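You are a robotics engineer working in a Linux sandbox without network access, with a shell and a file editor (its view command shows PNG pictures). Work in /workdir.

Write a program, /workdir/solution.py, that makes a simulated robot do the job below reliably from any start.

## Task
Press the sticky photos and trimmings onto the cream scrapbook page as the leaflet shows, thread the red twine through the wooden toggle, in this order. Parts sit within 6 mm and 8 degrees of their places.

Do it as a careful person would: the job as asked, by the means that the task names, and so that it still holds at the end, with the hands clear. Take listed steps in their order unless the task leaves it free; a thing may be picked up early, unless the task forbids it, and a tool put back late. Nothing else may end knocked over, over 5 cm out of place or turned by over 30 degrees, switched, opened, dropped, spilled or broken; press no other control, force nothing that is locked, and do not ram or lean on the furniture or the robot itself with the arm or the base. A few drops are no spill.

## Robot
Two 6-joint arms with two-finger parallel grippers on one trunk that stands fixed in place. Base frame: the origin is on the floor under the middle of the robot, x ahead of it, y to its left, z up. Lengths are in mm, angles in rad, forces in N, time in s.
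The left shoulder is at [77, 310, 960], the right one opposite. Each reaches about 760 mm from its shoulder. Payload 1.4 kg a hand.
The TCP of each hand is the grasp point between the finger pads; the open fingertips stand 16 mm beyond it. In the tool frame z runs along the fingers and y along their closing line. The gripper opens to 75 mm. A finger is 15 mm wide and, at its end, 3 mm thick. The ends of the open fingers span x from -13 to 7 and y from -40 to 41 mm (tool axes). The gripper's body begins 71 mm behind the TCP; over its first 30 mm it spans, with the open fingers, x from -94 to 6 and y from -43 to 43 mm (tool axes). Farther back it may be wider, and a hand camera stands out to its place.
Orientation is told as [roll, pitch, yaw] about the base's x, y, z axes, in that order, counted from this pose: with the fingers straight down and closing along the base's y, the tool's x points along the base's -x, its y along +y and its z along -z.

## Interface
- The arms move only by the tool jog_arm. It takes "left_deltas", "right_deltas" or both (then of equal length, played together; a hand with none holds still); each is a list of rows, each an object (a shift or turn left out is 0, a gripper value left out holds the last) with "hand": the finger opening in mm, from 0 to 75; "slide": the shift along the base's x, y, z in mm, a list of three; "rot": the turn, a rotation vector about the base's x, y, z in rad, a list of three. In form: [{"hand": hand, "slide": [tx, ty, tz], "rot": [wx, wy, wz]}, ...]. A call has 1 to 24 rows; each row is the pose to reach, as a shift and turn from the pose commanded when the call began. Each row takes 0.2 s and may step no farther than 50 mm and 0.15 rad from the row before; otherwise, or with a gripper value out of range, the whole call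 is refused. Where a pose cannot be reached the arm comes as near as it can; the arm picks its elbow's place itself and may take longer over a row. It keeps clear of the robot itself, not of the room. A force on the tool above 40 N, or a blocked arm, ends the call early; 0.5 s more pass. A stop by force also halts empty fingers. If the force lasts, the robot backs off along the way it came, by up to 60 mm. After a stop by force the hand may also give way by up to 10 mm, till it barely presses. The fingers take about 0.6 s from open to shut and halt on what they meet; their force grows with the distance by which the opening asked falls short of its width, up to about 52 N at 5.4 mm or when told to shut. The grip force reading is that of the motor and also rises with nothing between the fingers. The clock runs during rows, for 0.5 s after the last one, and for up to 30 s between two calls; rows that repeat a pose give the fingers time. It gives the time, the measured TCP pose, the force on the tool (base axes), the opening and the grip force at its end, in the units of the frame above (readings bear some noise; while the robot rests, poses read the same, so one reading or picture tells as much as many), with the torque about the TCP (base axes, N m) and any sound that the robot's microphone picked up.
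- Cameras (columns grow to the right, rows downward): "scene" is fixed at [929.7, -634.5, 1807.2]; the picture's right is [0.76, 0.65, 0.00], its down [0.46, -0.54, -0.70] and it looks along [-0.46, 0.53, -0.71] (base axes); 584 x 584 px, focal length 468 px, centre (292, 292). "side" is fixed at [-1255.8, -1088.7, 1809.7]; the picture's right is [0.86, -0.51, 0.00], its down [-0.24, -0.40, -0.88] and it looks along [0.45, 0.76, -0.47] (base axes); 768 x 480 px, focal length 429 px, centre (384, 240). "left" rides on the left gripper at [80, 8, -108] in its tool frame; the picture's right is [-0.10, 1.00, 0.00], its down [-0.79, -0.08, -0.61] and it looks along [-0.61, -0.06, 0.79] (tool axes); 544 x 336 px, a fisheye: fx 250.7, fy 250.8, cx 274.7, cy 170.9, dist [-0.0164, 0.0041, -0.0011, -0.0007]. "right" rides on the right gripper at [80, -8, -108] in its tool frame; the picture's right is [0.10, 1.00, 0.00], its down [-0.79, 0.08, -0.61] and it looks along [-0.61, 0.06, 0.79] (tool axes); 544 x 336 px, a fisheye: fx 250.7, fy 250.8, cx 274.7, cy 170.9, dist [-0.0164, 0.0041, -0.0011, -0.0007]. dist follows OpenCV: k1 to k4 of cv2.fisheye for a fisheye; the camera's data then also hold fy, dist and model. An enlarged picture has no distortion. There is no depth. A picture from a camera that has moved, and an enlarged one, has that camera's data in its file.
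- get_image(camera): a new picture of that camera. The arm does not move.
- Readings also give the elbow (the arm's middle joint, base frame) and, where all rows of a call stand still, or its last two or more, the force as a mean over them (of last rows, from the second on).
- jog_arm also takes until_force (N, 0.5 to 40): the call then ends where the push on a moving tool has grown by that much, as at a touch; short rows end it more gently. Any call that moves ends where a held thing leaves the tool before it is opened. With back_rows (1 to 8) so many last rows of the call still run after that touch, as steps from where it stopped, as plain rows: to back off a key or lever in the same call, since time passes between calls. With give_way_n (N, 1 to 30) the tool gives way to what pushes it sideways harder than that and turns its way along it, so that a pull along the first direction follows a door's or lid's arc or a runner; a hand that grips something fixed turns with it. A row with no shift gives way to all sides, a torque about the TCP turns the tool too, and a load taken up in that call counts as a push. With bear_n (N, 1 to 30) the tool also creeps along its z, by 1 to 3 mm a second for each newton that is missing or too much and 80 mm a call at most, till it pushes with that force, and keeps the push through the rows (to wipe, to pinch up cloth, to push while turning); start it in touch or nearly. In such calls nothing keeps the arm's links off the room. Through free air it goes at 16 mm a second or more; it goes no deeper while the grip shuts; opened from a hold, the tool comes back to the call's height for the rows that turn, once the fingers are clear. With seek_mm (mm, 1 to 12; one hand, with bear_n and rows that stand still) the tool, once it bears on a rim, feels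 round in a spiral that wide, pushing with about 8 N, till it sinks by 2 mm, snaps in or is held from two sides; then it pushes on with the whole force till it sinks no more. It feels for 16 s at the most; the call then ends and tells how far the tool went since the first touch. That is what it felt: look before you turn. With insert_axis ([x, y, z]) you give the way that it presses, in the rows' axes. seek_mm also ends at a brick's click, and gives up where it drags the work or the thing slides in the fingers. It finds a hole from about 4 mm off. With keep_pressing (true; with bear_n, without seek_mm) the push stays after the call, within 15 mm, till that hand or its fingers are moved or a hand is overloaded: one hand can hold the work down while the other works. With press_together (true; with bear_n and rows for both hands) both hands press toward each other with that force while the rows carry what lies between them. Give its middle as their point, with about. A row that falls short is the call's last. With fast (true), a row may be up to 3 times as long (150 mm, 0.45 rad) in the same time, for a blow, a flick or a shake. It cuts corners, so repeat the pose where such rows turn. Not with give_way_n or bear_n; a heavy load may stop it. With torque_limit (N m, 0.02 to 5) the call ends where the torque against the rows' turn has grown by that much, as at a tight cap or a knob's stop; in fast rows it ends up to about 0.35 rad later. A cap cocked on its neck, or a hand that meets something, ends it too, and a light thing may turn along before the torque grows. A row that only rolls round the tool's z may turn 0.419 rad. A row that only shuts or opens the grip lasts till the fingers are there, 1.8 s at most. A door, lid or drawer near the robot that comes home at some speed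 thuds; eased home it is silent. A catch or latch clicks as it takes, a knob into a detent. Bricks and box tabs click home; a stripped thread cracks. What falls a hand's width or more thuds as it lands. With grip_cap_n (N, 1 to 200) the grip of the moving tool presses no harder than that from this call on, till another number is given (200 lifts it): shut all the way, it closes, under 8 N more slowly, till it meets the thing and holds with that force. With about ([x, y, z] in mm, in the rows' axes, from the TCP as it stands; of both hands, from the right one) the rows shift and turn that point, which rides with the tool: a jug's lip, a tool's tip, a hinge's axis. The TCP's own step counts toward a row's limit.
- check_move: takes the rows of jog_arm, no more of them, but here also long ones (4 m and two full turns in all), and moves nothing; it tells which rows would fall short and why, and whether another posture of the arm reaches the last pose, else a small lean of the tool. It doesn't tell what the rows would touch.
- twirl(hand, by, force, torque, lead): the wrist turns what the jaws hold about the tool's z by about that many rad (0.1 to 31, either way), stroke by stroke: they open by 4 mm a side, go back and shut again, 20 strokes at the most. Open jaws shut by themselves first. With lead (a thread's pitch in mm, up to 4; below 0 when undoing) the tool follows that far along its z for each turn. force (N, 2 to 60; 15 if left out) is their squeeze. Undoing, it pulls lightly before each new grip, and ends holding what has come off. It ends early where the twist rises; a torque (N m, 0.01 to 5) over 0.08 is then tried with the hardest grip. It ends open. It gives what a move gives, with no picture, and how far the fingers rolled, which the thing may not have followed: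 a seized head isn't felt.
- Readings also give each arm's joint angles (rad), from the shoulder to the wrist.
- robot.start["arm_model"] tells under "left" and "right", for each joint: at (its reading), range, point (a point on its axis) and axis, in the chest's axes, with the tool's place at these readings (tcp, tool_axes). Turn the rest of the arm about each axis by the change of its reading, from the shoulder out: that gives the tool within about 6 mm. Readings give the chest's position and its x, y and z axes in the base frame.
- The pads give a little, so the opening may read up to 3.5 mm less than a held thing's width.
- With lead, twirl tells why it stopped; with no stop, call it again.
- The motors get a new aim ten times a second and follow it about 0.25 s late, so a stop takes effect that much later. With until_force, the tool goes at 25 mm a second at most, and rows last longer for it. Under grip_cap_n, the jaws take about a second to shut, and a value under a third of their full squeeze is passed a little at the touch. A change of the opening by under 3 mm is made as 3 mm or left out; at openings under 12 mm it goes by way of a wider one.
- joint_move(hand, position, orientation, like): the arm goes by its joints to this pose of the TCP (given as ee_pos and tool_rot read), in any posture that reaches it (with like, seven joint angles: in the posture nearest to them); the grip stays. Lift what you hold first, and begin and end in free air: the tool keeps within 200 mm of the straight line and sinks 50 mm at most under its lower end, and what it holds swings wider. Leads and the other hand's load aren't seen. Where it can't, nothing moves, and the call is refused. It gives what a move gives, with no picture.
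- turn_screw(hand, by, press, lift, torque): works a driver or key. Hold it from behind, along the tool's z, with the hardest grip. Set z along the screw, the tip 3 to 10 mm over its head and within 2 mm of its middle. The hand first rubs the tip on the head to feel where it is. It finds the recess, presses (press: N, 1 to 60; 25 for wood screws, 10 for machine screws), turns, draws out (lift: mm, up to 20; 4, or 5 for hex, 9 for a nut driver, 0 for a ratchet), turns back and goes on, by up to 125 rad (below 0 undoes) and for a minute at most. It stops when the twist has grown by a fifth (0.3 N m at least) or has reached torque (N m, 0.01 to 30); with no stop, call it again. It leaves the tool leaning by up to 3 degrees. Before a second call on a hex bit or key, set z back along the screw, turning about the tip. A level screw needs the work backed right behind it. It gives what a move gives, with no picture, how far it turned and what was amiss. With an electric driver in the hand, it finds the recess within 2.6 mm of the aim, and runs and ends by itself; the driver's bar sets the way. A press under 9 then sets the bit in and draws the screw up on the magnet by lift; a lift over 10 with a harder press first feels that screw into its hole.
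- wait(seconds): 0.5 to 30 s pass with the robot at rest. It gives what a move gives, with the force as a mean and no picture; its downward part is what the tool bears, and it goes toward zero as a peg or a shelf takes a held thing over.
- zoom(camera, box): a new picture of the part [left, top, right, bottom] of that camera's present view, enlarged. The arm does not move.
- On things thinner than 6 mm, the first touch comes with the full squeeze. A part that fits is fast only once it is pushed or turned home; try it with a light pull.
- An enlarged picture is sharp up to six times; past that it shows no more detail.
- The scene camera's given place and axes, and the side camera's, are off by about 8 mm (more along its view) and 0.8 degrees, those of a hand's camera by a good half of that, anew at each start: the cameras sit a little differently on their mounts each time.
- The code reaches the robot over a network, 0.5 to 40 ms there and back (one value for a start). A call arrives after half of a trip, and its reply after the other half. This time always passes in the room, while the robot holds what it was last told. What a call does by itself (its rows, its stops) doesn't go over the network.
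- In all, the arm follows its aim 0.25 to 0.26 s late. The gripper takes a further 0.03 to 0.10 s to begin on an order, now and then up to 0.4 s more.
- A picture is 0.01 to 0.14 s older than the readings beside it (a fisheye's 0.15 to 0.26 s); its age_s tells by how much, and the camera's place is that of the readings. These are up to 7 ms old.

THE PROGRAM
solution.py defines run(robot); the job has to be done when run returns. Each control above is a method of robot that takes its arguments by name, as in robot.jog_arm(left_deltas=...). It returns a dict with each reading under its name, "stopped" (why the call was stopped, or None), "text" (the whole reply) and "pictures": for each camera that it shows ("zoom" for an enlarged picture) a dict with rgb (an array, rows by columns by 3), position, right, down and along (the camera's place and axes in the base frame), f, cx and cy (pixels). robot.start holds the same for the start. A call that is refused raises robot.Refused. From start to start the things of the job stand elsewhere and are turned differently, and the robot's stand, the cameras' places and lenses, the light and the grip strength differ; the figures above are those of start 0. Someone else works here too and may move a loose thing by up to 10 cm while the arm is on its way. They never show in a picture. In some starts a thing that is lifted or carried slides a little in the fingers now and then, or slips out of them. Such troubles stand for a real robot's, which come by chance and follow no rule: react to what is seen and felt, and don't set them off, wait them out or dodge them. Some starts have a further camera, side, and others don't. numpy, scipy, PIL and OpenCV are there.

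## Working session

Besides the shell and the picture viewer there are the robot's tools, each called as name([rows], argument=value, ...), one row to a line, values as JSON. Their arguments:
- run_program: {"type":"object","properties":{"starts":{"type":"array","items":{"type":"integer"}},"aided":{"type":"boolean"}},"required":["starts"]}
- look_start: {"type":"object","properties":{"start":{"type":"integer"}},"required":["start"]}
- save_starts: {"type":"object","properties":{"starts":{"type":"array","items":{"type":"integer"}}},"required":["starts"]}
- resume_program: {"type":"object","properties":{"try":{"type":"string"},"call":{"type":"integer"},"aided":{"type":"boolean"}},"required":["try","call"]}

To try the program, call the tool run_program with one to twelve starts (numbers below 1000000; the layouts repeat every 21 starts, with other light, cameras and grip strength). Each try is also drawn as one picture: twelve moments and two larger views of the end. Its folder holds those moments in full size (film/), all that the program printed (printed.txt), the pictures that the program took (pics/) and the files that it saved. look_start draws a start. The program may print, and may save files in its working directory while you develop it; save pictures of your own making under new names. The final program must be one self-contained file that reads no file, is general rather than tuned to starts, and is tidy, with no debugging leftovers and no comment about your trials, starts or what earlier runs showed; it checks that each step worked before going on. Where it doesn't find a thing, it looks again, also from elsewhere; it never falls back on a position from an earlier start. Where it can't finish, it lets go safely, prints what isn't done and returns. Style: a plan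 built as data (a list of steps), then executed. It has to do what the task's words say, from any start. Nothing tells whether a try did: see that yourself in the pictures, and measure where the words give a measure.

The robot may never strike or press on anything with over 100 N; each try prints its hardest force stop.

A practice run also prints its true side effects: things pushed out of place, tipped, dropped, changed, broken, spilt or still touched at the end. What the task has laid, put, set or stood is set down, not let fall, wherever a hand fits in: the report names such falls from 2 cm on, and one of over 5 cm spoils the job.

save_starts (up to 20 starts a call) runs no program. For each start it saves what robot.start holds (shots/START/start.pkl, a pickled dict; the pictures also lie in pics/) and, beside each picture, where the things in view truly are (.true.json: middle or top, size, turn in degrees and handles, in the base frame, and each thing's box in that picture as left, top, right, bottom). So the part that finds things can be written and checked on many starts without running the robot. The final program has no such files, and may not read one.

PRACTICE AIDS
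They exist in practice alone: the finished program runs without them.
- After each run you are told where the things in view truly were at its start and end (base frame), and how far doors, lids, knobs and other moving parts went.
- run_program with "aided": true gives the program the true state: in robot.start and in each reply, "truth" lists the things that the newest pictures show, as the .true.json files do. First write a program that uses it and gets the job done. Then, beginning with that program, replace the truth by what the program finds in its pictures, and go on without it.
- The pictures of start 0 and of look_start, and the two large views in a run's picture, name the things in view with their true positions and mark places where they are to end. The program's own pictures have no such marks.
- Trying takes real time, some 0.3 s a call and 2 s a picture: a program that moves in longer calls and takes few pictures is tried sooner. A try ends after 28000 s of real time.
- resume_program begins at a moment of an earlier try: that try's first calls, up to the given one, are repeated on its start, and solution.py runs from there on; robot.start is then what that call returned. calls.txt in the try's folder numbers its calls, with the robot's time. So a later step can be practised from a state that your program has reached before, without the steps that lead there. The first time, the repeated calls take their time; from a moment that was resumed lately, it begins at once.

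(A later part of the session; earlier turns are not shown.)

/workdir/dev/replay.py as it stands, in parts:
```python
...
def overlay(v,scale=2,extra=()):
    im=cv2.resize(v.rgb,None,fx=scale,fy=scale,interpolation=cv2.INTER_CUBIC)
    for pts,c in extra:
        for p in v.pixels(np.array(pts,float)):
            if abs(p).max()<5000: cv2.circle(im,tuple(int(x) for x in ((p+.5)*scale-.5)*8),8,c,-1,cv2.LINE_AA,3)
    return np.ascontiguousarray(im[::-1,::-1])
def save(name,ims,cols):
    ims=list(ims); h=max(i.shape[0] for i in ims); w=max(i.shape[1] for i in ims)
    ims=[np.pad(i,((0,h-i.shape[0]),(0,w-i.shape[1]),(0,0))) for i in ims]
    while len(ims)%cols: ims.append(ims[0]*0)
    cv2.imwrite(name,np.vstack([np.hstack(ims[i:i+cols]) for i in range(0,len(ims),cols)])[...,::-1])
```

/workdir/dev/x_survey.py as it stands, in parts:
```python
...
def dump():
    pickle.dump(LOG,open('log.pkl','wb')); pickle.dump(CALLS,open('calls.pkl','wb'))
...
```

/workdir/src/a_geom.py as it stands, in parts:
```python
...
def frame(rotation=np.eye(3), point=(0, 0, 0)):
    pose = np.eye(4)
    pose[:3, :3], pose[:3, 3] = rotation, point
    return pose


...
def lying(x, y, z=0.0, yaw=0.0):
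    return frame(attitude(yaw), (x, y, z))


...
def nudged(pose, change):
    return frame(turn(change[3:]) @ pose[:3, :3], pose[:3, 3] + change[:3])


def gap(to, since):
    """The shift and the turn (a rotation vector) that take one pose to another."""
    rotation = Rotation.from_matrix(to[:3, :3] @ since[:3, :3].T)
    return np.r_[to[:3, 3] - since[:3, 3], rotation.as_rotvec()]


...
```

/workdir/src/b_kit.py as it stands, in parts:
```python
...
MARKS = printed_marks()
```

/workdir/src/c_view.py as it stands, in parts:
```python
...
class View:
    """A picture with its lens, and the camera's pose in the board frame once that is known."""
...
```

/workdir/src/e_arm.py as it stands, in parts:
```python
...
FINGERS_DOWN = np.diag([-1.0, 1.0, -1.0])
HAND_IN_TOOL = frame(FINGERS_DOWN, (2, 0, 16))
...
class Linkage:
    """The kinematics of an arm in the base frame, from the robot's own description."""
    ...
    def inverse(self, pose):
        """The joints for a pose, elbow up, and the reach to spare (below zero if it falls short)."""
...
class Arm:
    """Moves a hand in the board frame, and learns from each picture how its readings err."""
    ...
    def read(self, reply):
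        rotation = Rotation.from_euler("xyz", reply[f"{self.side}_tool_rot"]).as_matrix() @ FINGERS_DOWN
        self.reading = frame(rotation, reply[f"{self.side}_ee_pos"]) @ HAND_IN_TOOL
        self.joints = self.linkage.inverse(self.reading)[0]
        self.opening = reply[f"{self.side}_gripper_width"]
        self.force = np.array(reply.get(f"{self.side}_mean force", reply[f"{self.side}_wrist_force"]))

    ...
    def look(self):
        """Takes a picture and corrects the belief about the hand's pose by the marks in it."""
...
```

run_program(starts=[0])

```text
start 0: the program ran to its end; ended at 49 s after 66 calls; force stops 0; side effects: none; picture: runs/022_start0/film.png
truly, at the start (base frame, mm): big wheel photo middle [595.0, 95.0, 766.0], turned -90.0 degrees; pier photo middle [595.0, -335.0, 766.0], turned -90.0 degrees; lighthouse photo middle [595.0, 190.0, 766.0], turned -90.0 degrees; title banner middle [500.0, 150.0, 766.0], turned -90.0 degrees; journaling tag middle [405.0, -420.0, 766.0], turned -90.0 degrees; fair ticket middle [610.0, -430.0, 766.0], turned -90.0 degrees; pink heart middle [534.0, -425.0, 766.0], turned -90.0 degrees; yellow star middle [493.0, -335.0, 766.0], turned -90.0 degrees; stitched green button middle [405.0, -325.0, 766.0], turned -90.0 degrees; stitched blue button middle [420.0, 190.0, 766.0], turned -90.0 degrees; wooden toggle middle [420.0, 100.0, 772.0], turned -90.0 degrees; red twine middle [612.0, 362.0, 745.0]
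truly, at the end (base frame, mm): big wheel photo middle [595.0, 95.0, 766.0], turned -90.0 degrees; pier photo middle [595.0, -335.0, 766.0], turned -90.0 degrees; lighthouse photo middle [595.0, 190.0, 766.0], turned -90.0 degrees; title banner middle [500.0, 150.0, 766.0], turned -90.0 degrees; journaling tag middle [405.0, -420.0, 766.0], turned -90.0 degrees; fair ticket middle [610.0, -430.0, 766.0], turned -90.0 degrees; pink heart middle [534.0, -425.0, 766.0], turned -90.0 degrees; yellow star middle [493.0, -335.0, 766.0], turned -90.0 degrees; stitched green button middle [405.0, -325.0, 766.0], turned -90.0 degrees; stitched blue button middle [420.0, 190.0, 766.0], turned -90.0 degrees; wooden toggle middle [420.0, 100.0, 772.0], turned -90.0 degrees; red twine middle [612.0, 362.0, 745.0]; scrapbook page middle [495.0, -120.0, 755.0], turned -90.0 degrees; black project board middle [495.0, -120.0, 751.0], turned -90.0 degrees
(0, 0.3, 0) (0, 0, 0)
[[ 0.1  0.3  0.1  0.1 -0.6  0.   0.   0.2  0.   0.1  0.2]
 [ 0.   0.8  0.   0.1  0.7  0.   0.1  0.8  0.5  0.2  0.5]
 [ 0.  -0.2  0.   0.   0.   0.2  0.   0.   0.   0.1  1. ]
 [ 0.   0.   0.   0.  -1.   0.   0.   0.   0.   0.   1. ]]
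(0, 1, 0) (0, 0, 0)
[[ 0.  -0.1  0.1 -0.7  0.3 -0.1  0. ]
 [ 0.   2.1  0.1  1.6  0.2  1.8  0.2]
 [ 0.  -0.3  0.   0.1  0.  -0.2  0. ]
 [ 0.   0.   0.   0.   0.   0.   0. ]]
(0, 1.4, 0) (0, 0, 0)
[[-0.1  0.  -0.3 -0.1 -0.1  0.2 -0.3]
 [ 1.4  1.7  1.6  0.6  2.3  1.   1.5]
 [-0.1 -0.2  0.1 -0.2 -0.2  0.1  0.1]
 [ 0.   0.   0.   0.   0.   0.   0. ]]
(0, 0, 0) (0, 0, 0.003)
[[-0.5  0.  -0.3  0.1 -0.3  0.2  0.1 -0.1  0.1]
 [-0.4  0.   0.4  0.  -0.1  0.1  0.3  0.1  0. ]
 [-0.5  0.  -0.1  0.1 -0.3  0.1  0.1  0.   0. ]
 [ 8.   0.   4.   0.   8.   0.   0.   8.   0. ]]
(1, 0, 0) (0, 0, 0)
[[ 1.   0.9  1.   1.4  0.1  0.8 -0.1  1.8 -0.7]
 [ 0.2 -0.1 -0.7  0.8  0.  -0.1  0.  -0.7  0.9]
 [-0.8  0.4 -0.5 -0.5  0.1  0.2 -0.1 -1.7 -0.5]
 [ 0.   0.   0.   2.   0.   0.   0.   3.   0. ]]
(0.4, 0, 0) (0, 0, 0)
[[ 0.   0.   0.   0.   0.1  0.1  1.1  0.1  0. ]
 [ 0.   0.   0.   0.   0.2 -0.1  0.1  0.   0. ]
 [ 0.   0.   0.   0.  -0.1  0.1  0.6  0.   0. ]
 [ 0.   0.   0.   0.   0.   0.   0.   0.   1. ]]
```

```bash
cd /workdir; cat > dev/t9.py <<'EOF'
import pickle,glob,sys
exec(''.join(open(f).read() for f in sorted(glob.glob('src/*.py'))))
np.set_printoptions(precision=1,suppress=True,linewidth=170)
for runs,side in((('012_start0','013_start0','015_start0','017_start0','020_start0'),'right'),(('019_start15',),'left')):
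  D=[]
  for run in runs:
    S=pickle.load(open('shots/%s/start.pkl'%run.split('start')[1],'rb')); L=Linkage(S,side)
    rd=lambda r:frame(Rotation.from_euler("xyz", r[side+"_tool_rot"]).as_matrix() @ FINGERS_DOWN,r[side+'_ee_pos'])
    cmd=rd(S); q=L.inverse(cmd@HAND_IN_TOOL)[0]
    for n,k,kw,r in pickle.load(open(f'runs/{run}/calls.pkl','rb')):
        if k=='jog_arm' and side+'_deltas' in kw:
            rows=[cmd]+[nudged(cmd,np.r_[x['slide'],x['rot']]) for x in kw[side+'_deltas']]; cmd=rows[-1]
            A=[L.inverse(p@HAND_IN_TOOL) for p in rows]; q0=q; q=L.inverse(rd(r)@HAND_IN_TOOL)[0]
            if rd(r)[2,3]>800 and np.linalg.norm(r[side+'_wrist_force'])<5:
                last=A[-1][0]-A[max(0,len(A)-3)][0]
                D.append(np.r_[(q-q0)*1e3,last*1e3,(A[-1][0]-q)*1e3,A[-1][1]])
  D=np.array(D); print(side,len(D))
  for j in range(6):
    for lo,hi in((5,40),(40,400)):
      o=[]
      for s in(1,-1):
        m=(s*D[:,j]>lo)&(s*D[:,j]<hi)&(s*D[:,6+j]>0); o.append('%3d %5.1f+-%4.1f'%(m.sum(),np.median(D[m,12+j]) if m.any() else 0,D[m,12+j].std() if m.any() else 0))
      print(j+1,lo,o)
EOF
python3 dev/t9.py
```

```text
right 174
1 5 ['  2   4.8+- 1.2', '  0   0.0+- 0.0']
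1 40 ['  5   0.2+- 0.8', '  3  -3.1+- 0.7']
2 5 [' 16  14.0+- 4.2', ' 23 -17.1+- 5.8']
2 40 ['  8  20.0+- 4.8', ' 29 -17.9+- 4.6']
3 5 [' 22  -0.7+- 9.4', ' 48 -10.5+- 7.5']
3 40 ['  6   1.9+- 6.8', ' 19 -14.5+-10.5']
4 5 [' 22   5.2+- 7.2', ' 18   2.1+- 6.0']
4 40 [' 38   7.2+- 4.6', '  6  -3.5+- 3.3']
5 5 ['  8   5.3+- 1.2', ' 21  -5.9+- 2.7']
5 40 ['  4   8.3+- 1.0', '  1  -4.0+- 0.0']
6 5 ['  1   3.8+- 0.0', '  1  -4.3+- 0.0']
6 40 ['  8   3.8+- 3.2', '  2  -5.7+- 4.1']
left 24
1 5 ['  0   0.0+- 0.0', '  3  -3.1+- 1.6']
1 40 ['  1   5.6+- 0.0', '  3  -3.5+- 0.7']
2 5 ['  2   7.4+- 6.7', '  1 -25.8+- 0.0']
2 40 ['  6  13.3+-20.6', '  7 -12.5+- 7.5']
3 5 ['  1   3.9+- 0.0', '  4 -10.9+- 6.6']
3 40 ['  5   4.2+- 9.2', '  5  12.6+-20.5']
4 5 ['  0   0.0+- 0.0', '  0   0.0+- 0.0']
4 40 ['  8   2.7+-13.2', '  7  -3.7+- 6.6']
5 5 ['  1   5.2+- 0.0', '  2  -2.0+- 0.5']
5 40 ['  2  10.2+- 1.1', '  2  -5.9+- 1.7']
6 5 ['  2   6.7+- 0.4', '  1  -6.1+- 0.0']
6 40 ['  1  10.9+- 0.0', '  3  -6.4+- 2.7']
```

```bash
cd /workdir; cat > dev/lib.py <<'EOF'
import pickle,glob,sys,json,time,os
sys.path.insert(0,'/workdir/dev')
from replay import *
exec(''.join(open(f).read() for f in sorted(glob.glob('/workdir/src/*.py'))))
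np.set_printoptions(precision=1,suppress=True,linewidth=190)
SPOT={'lighthouse':(100,310),'big':(100,215),'title':(5,270),'wooden':(-75,220),'blue':(-75,310),'pier':(100,-215),'yellow':(-5,-215),'pink':(40,-305),'fair':(115,-310),'journaling':(-90,-300),'green':(-90,-205)}
spot=lambda p:lying(*SPOT[p.name.split()[0]],8)
class Stub:
    def __init__(s,n):
        s.start=pickle.load(open(f'/workdir/shots/{n}/start.pkl','rb'))
        T={t['name']:t for f in glob.glob(f'/workdir/shots/{n}/pics/*true.json') for t in json.load(open(f))['things']}
        s.page=np.array(T['wooden toggle']['centre'])+[75,-220,-18]
    def get_image(s,camera): return s.start
def logview(e):
    v=View(e[1]); v.pose=e[2]
    if e[3] is not None: v.hidden=e[3]
    return v
EOF
cat > dev/t10.py <<'EOF'
exec(open('dev/lib.py').read())
V=[]
for n in range(20):
    r=Stub(n)
    for s in('left','right'):
        a=Arm(r,s); a.board=frame(point=r.page); p=a.pose; t=time.time(); v=a.look()
        print(n,s,v.located,gap(a.pose,p)*[1,1,1,57,57,57],round(time.time()-t,2))
        if v.located: V.append(((n,s),v.lens,v.pose,v.hidden))
pickle.dump(V,open('/tmp/startviews.pkl','wb'))
save('pics/s.png',[overlay(logview(e),1,[(MARKS[MARKS[:,7]==0,:3],(0,255,0))]) for e in V[:12]],3)
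EOF
python3 dev/t10.py
```

```text
0 left True [-1.5 -4.3  6.  -0.8 -1.4  1.9] 0.08
0 right True [-5.1  1.8  4.9 -0.4 -0.5  3.2] 0.09
1 left True [-4.3 -6.4  5.6 -1.7  1.2  0.3] 0.09
1 right True [-6.2  2.6  9.   1.1 -3.1 -4.1] 0.12
2 left True [-1.9  3.2  0.3 -1.  -1.   2.7] 0.08
2 right True [ 0.1  1.4  2.2 -0.6 -0.6 -1. ] 0.13
3 left True [ 2.  -2.3  0.8 -0.8 -1.8 -3.3] 0.1
3 right True [-3.3  5.1 -4.1 -1.6  1.4 -0.9] 0.08
4 left True [-7.1  5.9 12.8 -0.1  1.2  0.2] 0.11
4 right True [ 2.7 13.7 -8.   0.6  2.7 -2.4] 0.09
5 left True [-3.8 10.3  5.4 -0.8  2.8  1.9] 0.12
5 right True [ 3.   1.8 -1.6 -0.6 -0.3  0.2] 0.1
6 left True [-5.5  6.5 -3.   2.3  1.1 -1.3] 0.11
6 right True [ 0.7 -1.9  4.5  0.2  2.7  2.2] 0.12
7 left True [ -0.7 -20.1   2.9  -0.4  -0.6  -2.3] 0.08
7 right True [-0.5  3.2  8.3  0.8  1.4  0.2] 0.14
8 left True [-6.4 -0.4  1.6  1.4  2.7 -0.8] 0.09
8 right True [-0.5 -4.5  0.2 -0.3 -2.9  2.5] 0.1
9 left True [ -1.2 -12.3  -1.1  -0.3  -1.5  -3.3] 0.09
9 right True [-3.4 -2.1 -0.1  0.4  0.2  0.2] 0.14
10 left True [ 9.6 -2.1 -1.3 -1.3 -1.5  0.4] 0.1
10 right True [ 1.9 -1.3 -5.9  0.  -0.9  1.2] 0.14
11 left True [ 8.2 22.5  8.5  3.7 -2.8 -0.6] 0.08
11 right True [ 6.1 10.8  0.8  2.2  0.5 -1. ] 0.1
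12 left True [-3.5  1.2 -1.3  0.  -2.3 -2.6] 0.12
12 right True [ 3.2 -1.9 -6.5 -1.3 -0.2  0.5] 0.15
13 left True [ 2.3  2.5  1.9 -1.3  1.7  1.4] 0.14
13 right True [ 2.7 -3.2 -5.  -2.6  3.8 -1.9] 0.14
14 left True [ 7.1  8.3  4.4  0.3 -0.3 -3.7] 0.09
14 right True [ 2.9 -4.6 -4.5  0.7 -1.8 -0.8] 0.09
15 left True [ 6.1 -1.4 -3.8 -0.7 -4.5 -3. ] 0.12
15 right True [-4.9  2.3  1.7  0.5  0.5 -1.4] 0.1
16 left True [ 0.   3.6  4.1 -0.5 -1.3  2.5] 0.09
16 right True [-3.2 -0.2  4.6 -0.5 -2.   3.9] 0.1
17 left True [0.3 5.8 6.2 0.3 0.3 2.7] 0.14
17 right True [-7.9  5.2  0.7  2.1 -1.4 -0.5] 0.13
18 left True [-0.5  5.2  3.3  0.7 -1.4  1.2] 0.08
18 right True [-2.7 12.8  3.8  1.3 -1.  -3.6] 0.09
19 left True [ 2.1 -0.9 -1.8  0.4  0.4  2.9] 0.09
19 right True [-1.7 -3.2  2.  -1.2 -1.5  0.7] 0.11
```

View /workdir/pics/s.png

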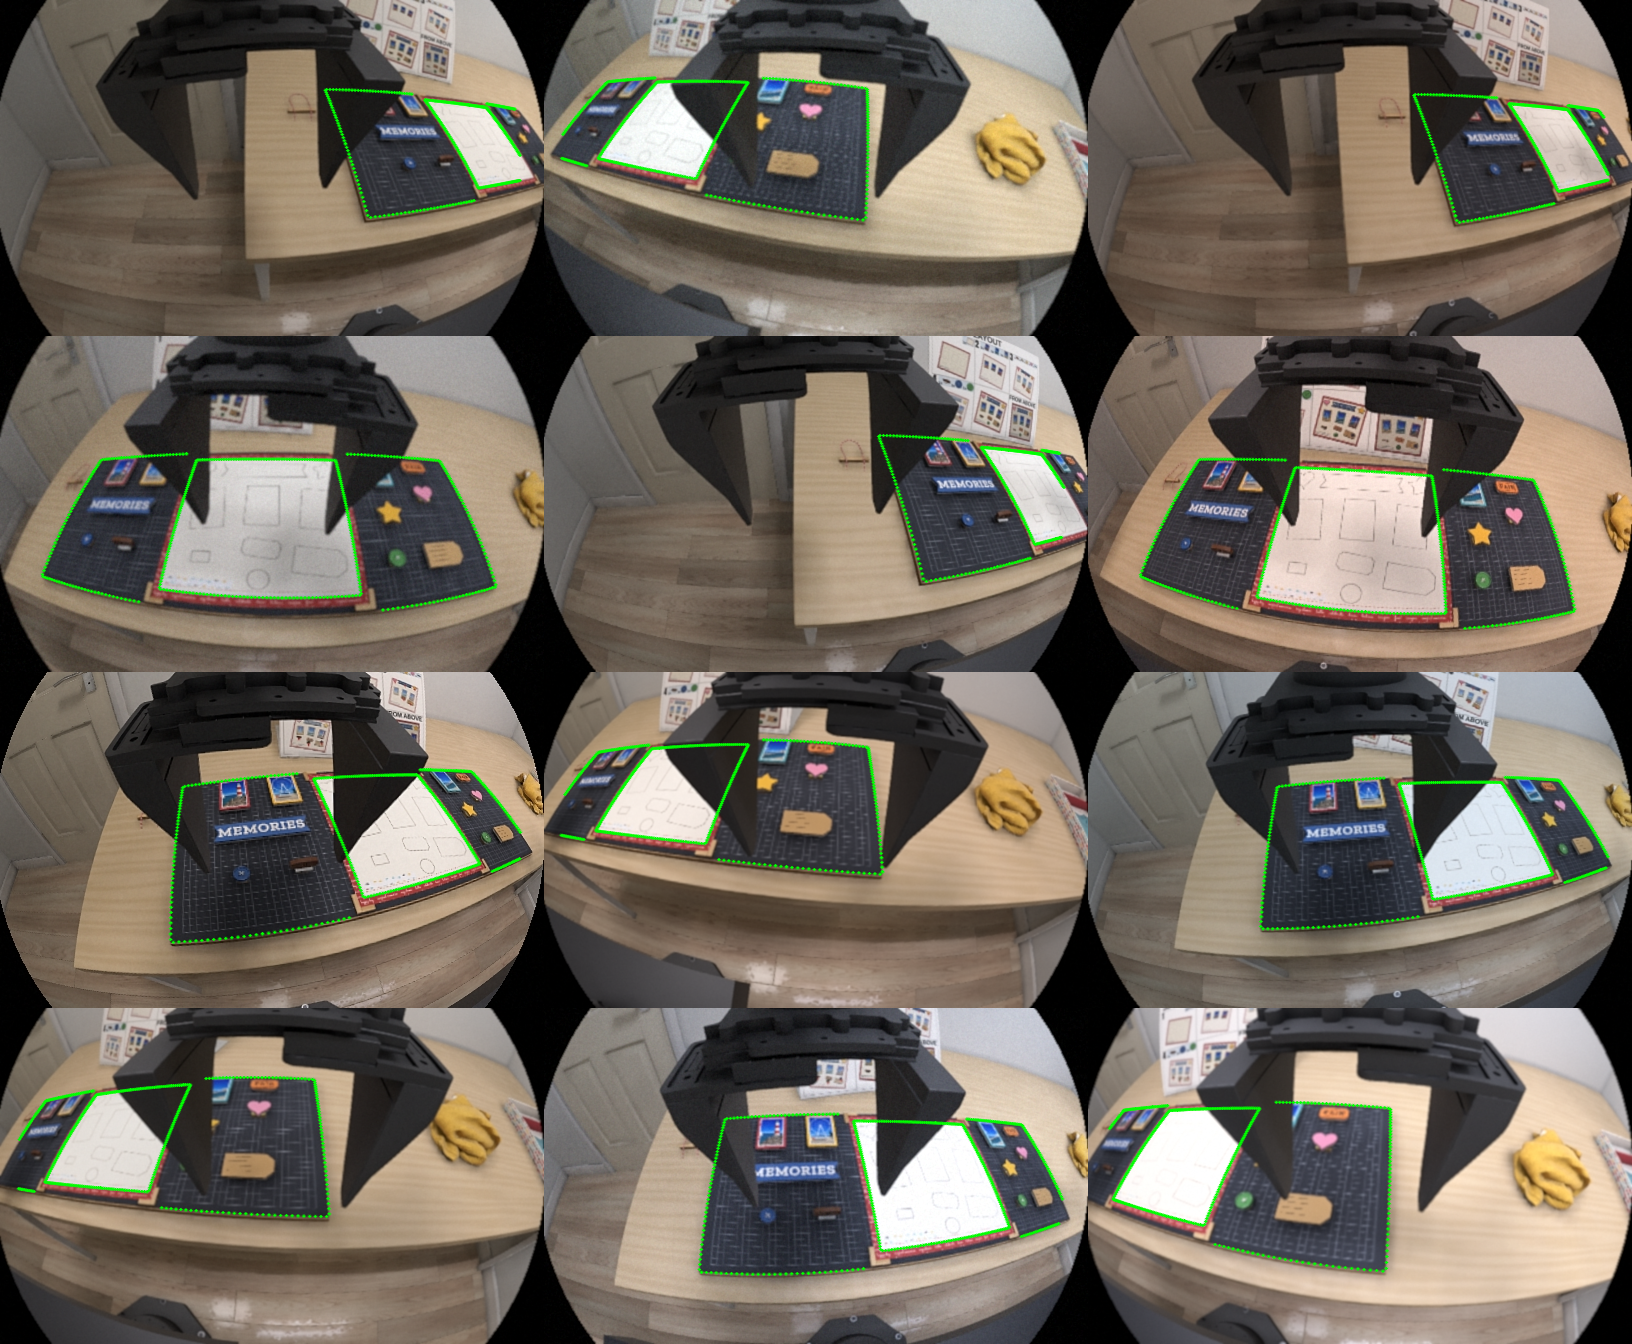

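```bash
cd /workdir; ls -la . src dev runs; nproc; cat src/a_geom.py src/b_kit.py
```

```text
.:
total 68
drwxr-xr-x  8 agent agent  4096 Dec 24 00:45 .
drwxr-xr-x 22 root  root   4096 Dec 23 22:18 ..
drwxr-xr-x  2 agent agent  4096 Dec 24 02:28 dev
drwxr-xr-x  2 agent agent  4096 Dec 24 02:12 pics
drwxr-xr-x 24 agent agent  4096 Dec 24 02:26 runs
drwxr-xr-x 22 agent agent  4096 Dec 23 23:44 shots
-rw-r--r--  1 agent agent 36165 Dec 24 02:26 solution.py
drwxr-xr-x  2 agent agent  4096 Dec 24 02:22 src
drwxr-xr-x  3 agent agent  4096 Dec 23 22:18 start0

dev:
total 204
drwxr-xr-x 2 agent agent  4096 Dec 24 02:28 .
drwxr-xr-x 8 agent agent  4096 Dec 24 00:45 ..
-rw-r--r-- 1 agent agent  2147 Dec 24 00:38 base.py
-rw-r--r-- 1 agent agent   618 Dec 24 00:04 e1.py
-rw-r--r-- 1 agent agent  1666 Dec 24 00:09 e2.py
-rw-r--r-- 1 agent agent  1408 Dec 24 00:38 e3.py
-rw-r--r-- 1 agent agent  2752 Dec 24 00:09 fitpage.py
-rw-r--r-- 1 agent agent  1559 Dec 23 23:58 kin.py
-rw-r--r-- 1 agent agent   928 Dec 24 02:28 lib.py
-rw-r--r-- 1 agent agent   556 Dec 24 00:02 mont.py
-rw-r--r-- 1 agent agent   703 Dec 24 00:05 mosaic.py
-rw-r--r-- 1 agent agent  2533 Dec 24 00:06 mosaic2.py
-rw-r--r-- 1 agent agent 77864 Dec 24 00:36 poses.pkl
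-rw-r--r-- 1 agent agent  1721 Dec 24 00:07 reach.py
-rw-r--r-- 1 agent agent  2226 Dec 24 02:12 replay.py
-rw-r--r-- 1 agent agent   752 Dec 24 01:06 sheet.py
-rw-r--r-- 1 agent agent  1731 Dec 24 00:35 t1.py
-rw-r--r-- 1 agent agent   479 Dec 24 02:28 t10.py
-rw-r--r-- 1 agent agent  1514 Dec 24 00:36 t2.py
-rw-r--r-- 1 agent agent  2157 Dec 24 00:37 t3.py
-rw-r--r-- 1 agent agent  1435 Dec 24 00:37 t4.py
-rw-r--r-- 1 agent agent   658 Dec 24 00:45 t5.py
-rw-r--r-- 1 agent agent   870 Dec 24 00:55 t6.py
-rw-r--r-- 1 agent agent  1283 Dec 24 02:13 t7.py
-rw-r--r-- 1 agent agent   674 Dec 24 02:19 t8.py
-rw-r--r-- 1 agent agent  1400 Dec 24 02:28 t9.py
-rw-r--r-- 1 agent agent  6612 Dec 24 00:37 vis.py
-rw-r--r-- 1 agent agent  1273 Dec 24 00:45 x1.py
-rw-r--r-- 1 agent agent   626 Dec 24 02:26 x2.py
-rw-r--r-- 1 agent agent  2753 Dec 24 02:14 x3.py
-rw-r--r-- 1 agent agent  2603 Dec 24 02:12 x_survey.py

runs:
total 96
drwxr-xr-x 24 agent agent 4096 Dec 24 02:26 .
drwxr-xr-x  8 agent agent 4096 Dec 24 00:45 ..
drwxr-xr-x  3 agent agent 4096 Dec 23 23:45 002_start1
drwxr-xr-x  4 agent agent 4096 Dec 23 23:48 003_start0
drwxr-xr-x  4 agent agent 4096 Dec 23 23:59 004_start0
drwxr-xr-x  4 agent agent 4096 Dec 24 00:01 005_start0
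drwxr-xr-x  4 agent agent 4096 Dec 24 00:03 006_start0
drwxr-xr-x  4 agent agent 4096 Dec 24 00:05 007_start2
drwxr-xr-x  4 agent agent 4096 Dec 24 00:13 008_start0
drwxr-xr-x  4 agent agent 4096 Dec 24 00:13 008_start2
drwxr-xr-x  4 agent agent 4096 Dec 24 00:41 009_start0
drwxr-xr-x  4 agent agent 4096 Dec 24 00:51 010_start0
drwxr-xr-x  4 agent agent 4096 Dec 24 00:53 011_start0
drwxr-xr-x  4 agent agent 4096 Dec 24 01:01 012_start0
drwxr-xr-x  4 agent agent 4096 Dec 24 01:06 013_start0
drwxr-xr-x  4 agent agent 4096 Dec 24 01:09 014_start0
drwxr-xr-x  4 agent agent 4096 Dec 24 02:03 015_start0
drwxr-xr-x  4 agent agent 4096 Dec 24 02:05 016_start0
drwxr-xr-x  4 agent agent 4096 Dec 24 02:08 017_start0
drwxr-xr-x  4 agent agent 4096 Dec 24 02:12 018_start15
drwxr-xr-x  4 agent agent 4096 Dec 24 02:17 019_start15
drwxr-xr-x  4 agent agent 4096 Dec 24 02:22 020_start0
drwxr-xr-x  4 agent agent 4096 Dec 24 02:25 021_start0
drwxr-xr-x  4 agent agent 4096 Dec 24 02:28 022_start0

src:
total 48
drwxr-xr-x 2 agent agent  4096 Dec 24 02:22 .
drwxr-xr-x 8 agent agent  4096 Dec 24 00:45 ..
-rw-r--r-- 1 agent agent  3005 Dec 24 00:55 a_geom.py
-rw-r--r-- 1 agent agent  4114 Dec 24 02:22 b_kit.py
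-rw-r--r-- 1 agent agent 10768 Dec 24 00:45 c_view.py
-rw-r--r-- 1 agent agent 15049 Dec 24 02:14 e_arm.py
2
"""Builds the seaside scrapbook page and threads the twine through its toggle.

Lengths are in mm. Unless said otherwise, poses are 4 x 4 matrices in the board frame: its origin is
on the mat under the middle of the page, x toward the page's top, y to its left, z up. The printed
lines of the page and the mat tell a hand's camera where it is in that frame.
"""
from dataclasses import dataclass

import cv2
import numpy as np
from numpy.linalg import inv, norm
from scipy.spatial.transform import Rotation


class Failed(Exception):
    """A step did not work."""


# ---------------------------------------------------------------- geometry

UP = np.array([0.0, 0.0, 1.0])


def turn(vector):
    return cv2.Rodrigues(np.asarray(vector, float))[0]


def frame(rotation=np.eye(3), point=(0, 0, 0)):
    pose = np.eye(4)
    pose[:3, :3], pose[:3, 3] = rotation, point
    return pose


def attitude(yaw=0.0, pitch=0.0, roll=0.0):
    """Degrees; a positive pitch lifts the x axis, so that fingers reach forward."""
    yaw, pitch, roll = np.radians([yaw, pitch, roll])
    return turn([0, 0, yaw]) @ turn([0, -pitch, 0]) @ turn([roll, 0, 0])


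def lying(x, y, z=0.0, yaw=0.0):
    return frame(attitude(yaw), (x, y, z))


def heading(pose):
    return np.degrees(np.arctan2(pose[1, 0], pose[0, 0]))


def slope(pose):
    return np.degrees(np.arccos(np.clip(pose[2, 2], -1, 1)))


def wrap(angle, period=360.0):
    return (angle + period / 2) % period - period / 2


def apply(pose, points):
    return np.asarray(points, float) @ pose[:3, :3].T + pose[:3, 3]


def shifted(pose, shift):
    return frame(pose[:3, :3], pose[:3, 3] + shift)


def nudged(pose, change):
    return frame(turn(change[3:]) @ pose[:3, :3], pose[:3, 3] + change[:3])


def gap(to, since):
    """The shift and the turn (a rotation vector) that take one pose to another."""
    rotation = Rotation.from_matrix(to[:3, :3] @ since[:3, :3].T)
    return np.r_[to[:3, 3] - since[:3, 3], rotation.as_rotvec()]


def unit(vectors):
    return vectors / np.maximum(norm(vectors, axis=-1, keepdims=True), 1e-9)


def angle_about(axis, since, to):
    return np.arctan2(axis @ np.cross(since, to), since @ to - (axis @ since) * (axis @ to))


def at_height(points, z):
    return np.c_[points, np.full(len(points), float(z))]


def rectangle(half_x, half_y):
    return np.array([(1, 1), (1, -1), (-1, -1), (-1, 1)]) * [float(half_x), half_y]


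def circle(radius, corners=24):
    angle = -np.arange(corners) * 2 * np.pi / corners
    return radius * np.c_[np.cos(angle), np.sin(angle)]


def along(outline, step):
    """Evenly spread points on a clockwise polygon, and the outward normals there."""
    points, normals = [], []
    for a, b in zip(outline, np.roll(outline, -1, 0)):
        count = max(1, int(norm(b - a) / step))
        points.append(a + (np.arange(count)[:, None] + 0.5) / count * (b - a))
        normals.append(np.tile(unit(b - a)[::-1] * [-1, 1], (count, 1)))
    return np.vstack(points), np.vstack(normals)


# ---------------------------------------------------------------- the kit and its leaflet

PAGE_Z, TABLE_Z, REST_Z = 2.0, -14.0, 8.0    # tops of the page, the table and the parts' blocks


@dataclass(frozen=True)
class Part:
    name: str
    outline: np.ndarray    # of its top, seen from above
    height: float
    colour: tuple          # of its top's rim, as RGB in light that makes the page (200, 200, 200)
    period: float          # the turn after which its outline looks the same
    place: tuple           # x, y, z and yaw of its underside, as the leaflet shows
    holds: tuple           # x, y, yaw and width of each way to pinch it


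def heart_outline():
    t = -np.arange(28) * 2 * np.pi / 28
    height = 2 + 13 * np.cos(t) - 5 * np.cos(2 * t) - 2 * np.cos(3 * t) - np.cos(4 * t)
    return 1.3 * np.c_[height, 16 * np.sin(t) ** 3]


def photo(name, colour, place):
    return Part(name, rectangle(41, 27), 7, colour, 180, place, ((0, 0, 0, 54), (-15, 0, 0, 54)))


def button(name, radius, colour, place):
    holds = tuple((0, 0, yaw, 2 * radius) for yaw in (0, 20, -20, 40, -40, 60, -60))
    return Part(name, circle(radius), 7, colour, 0, place, holds)


LIGHTHOUSE = photo("lighthouse photo", (165, 55, 65), (14, -92, PAGE_Z, -6))
PIER = photo("pier photo", (70, 150, 165), (22, 0, PAGE_Z, 0))
WHEEL = photo("big wheel photo", (205, 150, 45), (14, 92, PAGE_Z, 6))
TICKET = Part("fair ticket",
              np.array([(14, 22), (14, -22), (9, -27), (-9, -27), (-14, -22), (-14, 22), (-9, 27), (9, 27.0)]),
              7, (215, 115, 55), 180, (-62, -2, PAGE_Z, -8), ((0, 0, 0, 54), (0, 0, 90, 28), (0, 0, -90, 28)))
TAG = Part("journaling tag",
           np.array([(21, 38), (21, -26), (10.5, -38), (-10.5, -38), (-21, -26), (-21, 38)]),
           7, (200, 165, 110), 360, (-84, -88, PAGE_Z, -8), ((0, 2, 90, 42), (0, 2, -90, 42)))
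STAR = Part("yellow star", circle(1, 10) * np.tile([25, 14], 5)[:, None],
            7, (215, 160, 45), 72, (106, -116, PAGE_Z, 0), ((-13, 0, 0, 28),))
HEART = Part("pink heart", heart_outline(),
             7, (210, 125, 165), 360, (106, 116, PAGE_Z, 12), ((7, 0, 0, 41.6),))
BANNER = Part("title banner", np.array([(17, 78), (17, -78), (0, -70), (-17, -78), (-17, 78), (0, 70.0)]),
              7, (50, 85, 150), 180, (106, 0, PAGE_Z, 0),
              tuple((0, y, yaw, 34) for yaw in (90, -90) for y in (0, -25, 25)))
TOGGLE = Part("wooden toggle", rectangle(4, 20),
              20, (110, 65, 45), 180, (-80, 88, PAGE_Z, 0), ((0, 0, 0, 40),))
BLUE = button("blue button", 12, (50, 90, 155), (-86.4, -104.8, PAGE_Z + 7, -4))
GREEN = button("green button", 14, (85, 155, 95), (-112, 0, PAGE_Z, 0))
PARTS = (LIGHTHOUSE, PIER, WHEEL, TICKET, TAG, STAR, HEART, BANNER, TOGGLE, BLUE, GREEN)
TOGGLE_PAD = rectangle(8, 13)

DARK_LINE, LIGHT_LINE, EDGE = range(3)


def printed_marks():
    """Rows of point, normal, kind and rank; the lower the rank, the harder a mark is to mistake."""
    rows = []

    def add(points, normals, z, kind, rank):
        normals = np.broadcast_to(normals, points.shape)
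        rows.append(np.c_[at_height(points, z), at_height(normals, 0), np.tile([kind, rank], (len(points), 1))])

    for part in PARTS:
        x, y, z, yaw = part.place
        if z == PAGE_Z:
            points, normals = along(TOGGLE_PAD if part is TOGGLE else part.outline, 4)
            spin = attitude(yaw)[:2, :2].T
            add((points + 1.2 * normals) @ spin + (x, y), normals @ spin, PAGE_Z, DARK_LINE, 1)
    points, normals = along(rectangle(138.7, 142.4), 5)
    add(points, -normals, PAGE_Z, EDGE, 0)
    points, normals = along(rectangle(163, 418), 8)
    beside = np.abs(points[:, 1]) > 165
    add(points[beside], normals[beside], 0, EDGE, 0)
    for side in (1, -1):
        for x in range(-150, 151, 10):
            add(np.array([(x, side * y) for y in range(165, 400, 10)]), (1, 0), 0, LIGHT_LINE, 1 + bool(x % 50))
        for y in range(170, 401, 10):
            add(np.array([(x, side * y) for x in range(-145, 150, 10)]), (0, 1), 0, LIGHT_LINE, 1 + bool(y % 50))
    return np.vstack(rows)


MARKS = printed_marks()
```

```bash
cd /workdir; cat src/c_view.py
```

```text
# ---------------------------------------------------------------- pictures

def sample(image, pixels):
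    flat = pixels.reshape(len(pixels), -1, 2).astype(np.float32)
    values = cv2.remap(image, flat, None, cv2.INTER_LINEAR, borderMode=cv2.BORDER_REPLICATE)
    return values.reshape(pixels.shape[:-1] + image.shape[2:])


class View:
    """A picture with its lens, and the camera's pose in the board frame once that is known."""

    def __init__(self, picture):
        self.lens, self.rgb = picture, picture["rgb"]
        self.fisheye = picture.get("model") == "fisheye"
        left, _, right = np.linalg.svd(np.array([picture["right"], picture["down"], picture["along"]]).T)
        self.told = frame(left @ right, picture["position"])
        self.pose = self.told
        self.hidden = np.zeros(self.rgb.shape[:2], np.uint8)
        self.grey = np.log(cv2.GaussianBlur(self.rgb[..., 1].astype(np.float32), (0, 0), 0.7) + 12)

    def pixels(self, points, pose=None):
        pose = self.pose if pose is None else pose
        ray, lens = (np.asarray(points, float) - pose[:3, 3]) @ pose[:3, :3], self.lens
        if self.fisheye:
            radius = np.maximum(np.hypot(ray[..., 0], ray[..., 1]), 1e-9)
            angle = np.arctan2(radius, ray[..., 2])
            scale = angle * np.polyval([*lens["dist"][::-1], 1], angle ** 2) / radius
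            scale = np.where(angle < 1.02, scale, 1e2)
        else:
            scale = 1 / np.maximum(ray[..., 2], 1e-2)
        focal = np.array([lens["f"], lens.get("fy", lens["f"])])
        return ray[..., :2] * scale[..., None] * focal + (lens["cx"], lens["cy"])

    def rays(self, pixels):
        """Directions, in the camera's axes, of pixels of a picture without distortion."""
        plane = (np.atleast_2d(pixels) - (self.lens["cx"], self.lens["cy"])) / self.lens["f"]
        return unit(at_height(plane, 1))

    def clear(self, pixels, margin=3):
        """Which pixels lie in the picture and are not hidden."""
        size = np.array(self.rgb.shape[1::-1])
        inside = ((pixels > margin) & (pixels < size - 1 - margin)).all(-1)
        index = np.clip(pixels, 0, size - 1).astype(int)
        return inside & (self.hidden[index[..., 1], index[..., 0]] == 0)

    def hide(self, points):
        corners = np.clip(self.pixels(points), -9000, 9000).astype(np.int32)
        cv2.fillConvexPoly(self.hidden, cv2.convexHull(corners), 1)

    def box(self, points):
        """A square part of the picture around some points, for zoom."""
        pixels, size = self.pixels(points), np.array(self.rgb.shape[1::-1])
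        half = np.clip(np.ptp(pixels, axis=0).max() / 2, 24, size.min() / 2 - 1)
        middle = np.clip((pixels.min(0) + pixels.max(0)) / 2, half, size - half)
        return [int(v) for v in (*(middle - half), *(middle + half))]

    def across(self, points, normals, pose=None):
        """Pixels of points on lines, with the lines' normals and tangents there, and pixels per mm."""
        pixels = self.pixels(points, pose)
        tangent = unit(self.pixels(points + 0.5 * normals[1], pose) - pixels)
        normal = tangent[:, ::-1] * [-1, 1]
        scale = 2 * ((self.pixels(points + 0.5 * normals[0], pose) - pixels) * normal).sum(1)
        return pixels, normal * np.sign(scale)[:, None], tangent, np.abs(scale)


def profiles(image, pixels, normal, tangent, offsets):
    """The image across lines, averaged over a short stretch along them."""
    grid = offsets[:, None, None] * normal[:, None, None] + np.arange(-3, 4, 1.5)[:, None] * tangent[:, None, None]
    return sample(image, pixels[:, None, None] + grid).mean(2)


def peak(strength, shape, offsets, reach):
    """For each row, the offset within reach of the greatest strength (refined on shape) and that strength."""
    rows = np.arange(len(strength))
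    best = 1 + np.where(np.abs(offsets) <= reach[:, None], strength, -1e9)[:, 1:-1].argmax(1)
    before, here, after = (shape[rows, best + k] for k in (-1, 0, 1))
    return offsets[best] + np.clip((before - after) / 2 / np.minimum(before - 2 * here + after, -1e-6), -1, 1), best


def fit_to_lines(project, pose, guess, firmness, found, normal, weight, reach):
    """Moves a pose till the points that it projects meet the lines found; a robust least squares fit."""
    steps = np.diag([0.1] * 3 + [0.001] * 3)
    for tolerance in np.geomspace(max(1, reach / 2), max(0.6, reach / 16), 6):
        pixels = project(pose)
        miss = ((found - pixels) * normal).sum(1)
        slopes = np.stack([((project(nudged(pose, s)) - pixels) * normal).sum(1) / s.sum() for s in steps], 1)
        slopes[np.abs(slopes).max(1) > 1e5] = 0
        trust = weight / (1 + (miss / tolerance) ** 2) ** 2 / (2 * tolerance) ** 2
        information = slopes.T @ (slopes * trust[:, None])
        pull = slopes.T @ (trust * miss) - firmness @ gap(pose, guess)
        pose = nudged(pose, np.linalg.solve(information + firmness, pull))
    return pose, information, miss


def fit_camera(view, pose, guess, spread, stages):
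    """Fits the camera's pose to the printed marks, stage by stage (rank of marks, search in pixels).

    Returns the pose, what the picture tells of it (an information matrix), the number of marks met,
    and the number met among those that a slip by one square of the grid would lose.
    """
    information, met, telling = np.zeros((6, 6)), 0, 0
    width = 2 if view.lens["f"] < 400 else 3
    for rank, reach in stages:
        marks = MARKS[MARKS[:, 7] <= rank]
        marks = marks[view.clear(view.pixels(marks[:, :3], pose), 4)]
        pixels, normal, tangent, scale = view.across(marks[:, :3], (marks[:, 3:6], np.cross(marks[:, 3:6], UP)), pose)
        sharp = (scale < 50) & (scale > np.array([0.12, 0.35, 0.7])[marks[:, 7].astype(int)])
        marks, pixels, normal, tangent, scale = (a[sharp] for a in (marks, pixels, normal, tangent, scale))
        if len(marks) < 8:
            continue
        offsets = np.arange(-reach - width - 1, reach + width + 2)
        grey = profiles(view.grey, pixels, normal, tangent, offsets)
        before, here, after = grey[:, :-2 * width], grey[:, width:-width], grey[:, 2 * width:]
        kind = marks[:, 6:7].astype(int)
        contrast = np.choose(kind, [np.minimum(before, after) - here, here - np.maximum(before, after),
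                                    (after - before) / 4])
        shape = np.choose(kind, [before + after - 2 * here, 2 * here - before - after, np.exp(after) - np.exp(before)])
        limit = np.where(marks[:, 7] == 2, np.minimum(reach, 4 * scale), reach)
        offset, best = peak(np.where(kind == EDGE, shape, contrast), shape, offsets[width:-width], limit)
        seen = contrast[np.arange(len(best)), best] > np.array([0.02, 0.04, 0.06])[kind[:, 0]]
        marks, found, normal = marks[seen], (pixels + offset[:, None] * normal)[seen], normal[seen]
        pose, information, miss = fit_to_lines(lambda p: view.pixels(marks[:, :3], p), pose, guess, inv(spread),
                                               found, normal, np.where(marks[:, 6] == EDGE, 0.5, 1), reach)
        good = np.abs(miss) < 1
        met, telling = good.sum(), (good & (marks[:, 6] != LIGHT_LINE)).sum()
    return pose, information, met, telling


def top_view(view, middle, half, z, step):
    """The plane at height z as seen from above (rows along x, columns along y), with what of it is in sight."""
    x, y = (np.arange(-h, h + step, step) + m for m, h in zip(middle, np.broadcast_to(half, 2)))
    grid = np.stack(np.broadcast_arrays(x[:, None], y[None], z), -1).astype(float)
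    pixels = view.pixels(grid)
    return sample(view.rgb, pixels), view.clear(pixels), grid


def search_board(view):
    """The board's rough pose in the base frame, from a picture of a fixed camera, or None."""
    def features(rgb):
        rgb = np.log(cv2.GaussianBlur(rgb.astype(np.float32), (0, 0), 1) + 15)
        return np.dstack([rgb[..., 1], 1.5 * (rgb[..., 0] - rgb[..., 1])])

    step, best = 6.0, (0.6, None)
    ahead = np.arange(-35, 36) * step
    grid = np.stack(np.meshgrid(ahead[3:-3], ahead, indexing="ij"), -1)
    patterns = {}
    for yaw in range(-40, 41, 5):
        x, y = np.abs(grid @ attitude(yaw)[:2, :2]).transpose(2, 0, 1)
        layers = [(x < 139) & (y < 142), (x < 152) & (y < 152), x < 164]
        colours = [(205, 200, 190), (160, 65, 70), (52, 54, 64)]
        patterns[yaw] = features(np.select([m[..., None] for m in layers], colours, (180, 155, 120)))
    for z in range(600, 901, 20):
        rgb, in_sight, grid = top_view(view, (520, 0), (480, 680), z, step)
        seen = features(np.where(in_sight[..., None], rgb, 120))
        for yaw, pattern in patterns.items():
            _, score, _, (column, row) = cv2.minMaxLoc(cv2.matchTemplate(seen, pattern, cv2.TM_CCOEFF_NORMED))
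            if score > best[0]:
                x, y, _ = grid[row + pattern.shape[0] // 2, column + pattern.shape[1] // 2]
                best = score, lying(x, y, z, yaw)
    return best[1]


def fit_board(view, board):
    """Refines the board's pose in the base frame on a picture of a fixed camera; None if it does not fit."""
    view.pose = inv(board) @ view.told
    lever = np.eye(6)
    lever[:3, 3:] = np.cross(np.eye(3), view.pose[:3, 3]).T
    spread = lever @ np.diag(np.square([30, 30, 30, 0.02, 0.02, 0.1])) @ lever.T
    view.pose, _, _, telling = fit_camera(view, view.pose, view.pose, spread,
                                          ((0, 30), (0, 14), (0, 8), (1, 6), (1, 4), (2, 2)))
    board = view.told @ inv(view.pose)
    return lying(*board[:3, 3], heading(board)) if telling > 80 else None


def fingertip_ray(view, expected):
    """The direction, in the camera's axes, of a dark fingertip near a pixel, against the page."""
    half = int(0.085 * view.lens["f"])
    left, top = np.maximum(expected.astype(int) - half, 0)
    patch = view.rgb[top:int(expected[1]) + half, left:int(expected[0]) + half, 1]
    patch = cv2.resize(cv2.GaussianBlur(patch.astype(np.float32), (0, 0), 1), None, fx=4, fy=4)
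    dark, light = np.percentile(patch, (2, 70))
    size = int(view.lens["f"] / 60) * 2 + 1
    finger = cv2.morphologyEx((patch < (dark + light) / 2).astype(np.uint8), cv2.MORPH_OPEN,
                              cv2.getStructuringElement(cv2.MORPH_ELLIPSE, (size, size)))
    count, labels, stats, _ = cv2.connectedComponentsWithStats(finger)
    if count < 2 or light < 2 * dark:
        raise Failed("a fingertip does not show against the page")
    finger = labels == 1 + stats[1:, cv2.CC_STAT_AREA].argmax()
    row = np.flatnonzero(finger.any(1))[0]
    column = np.flatnonzero(finger[min(row + size // 3, len(finger) - 1)]).mean()
    return view.rays([left + (column - 1.5) / 4, top + (row - 2) / 4])[0]
```

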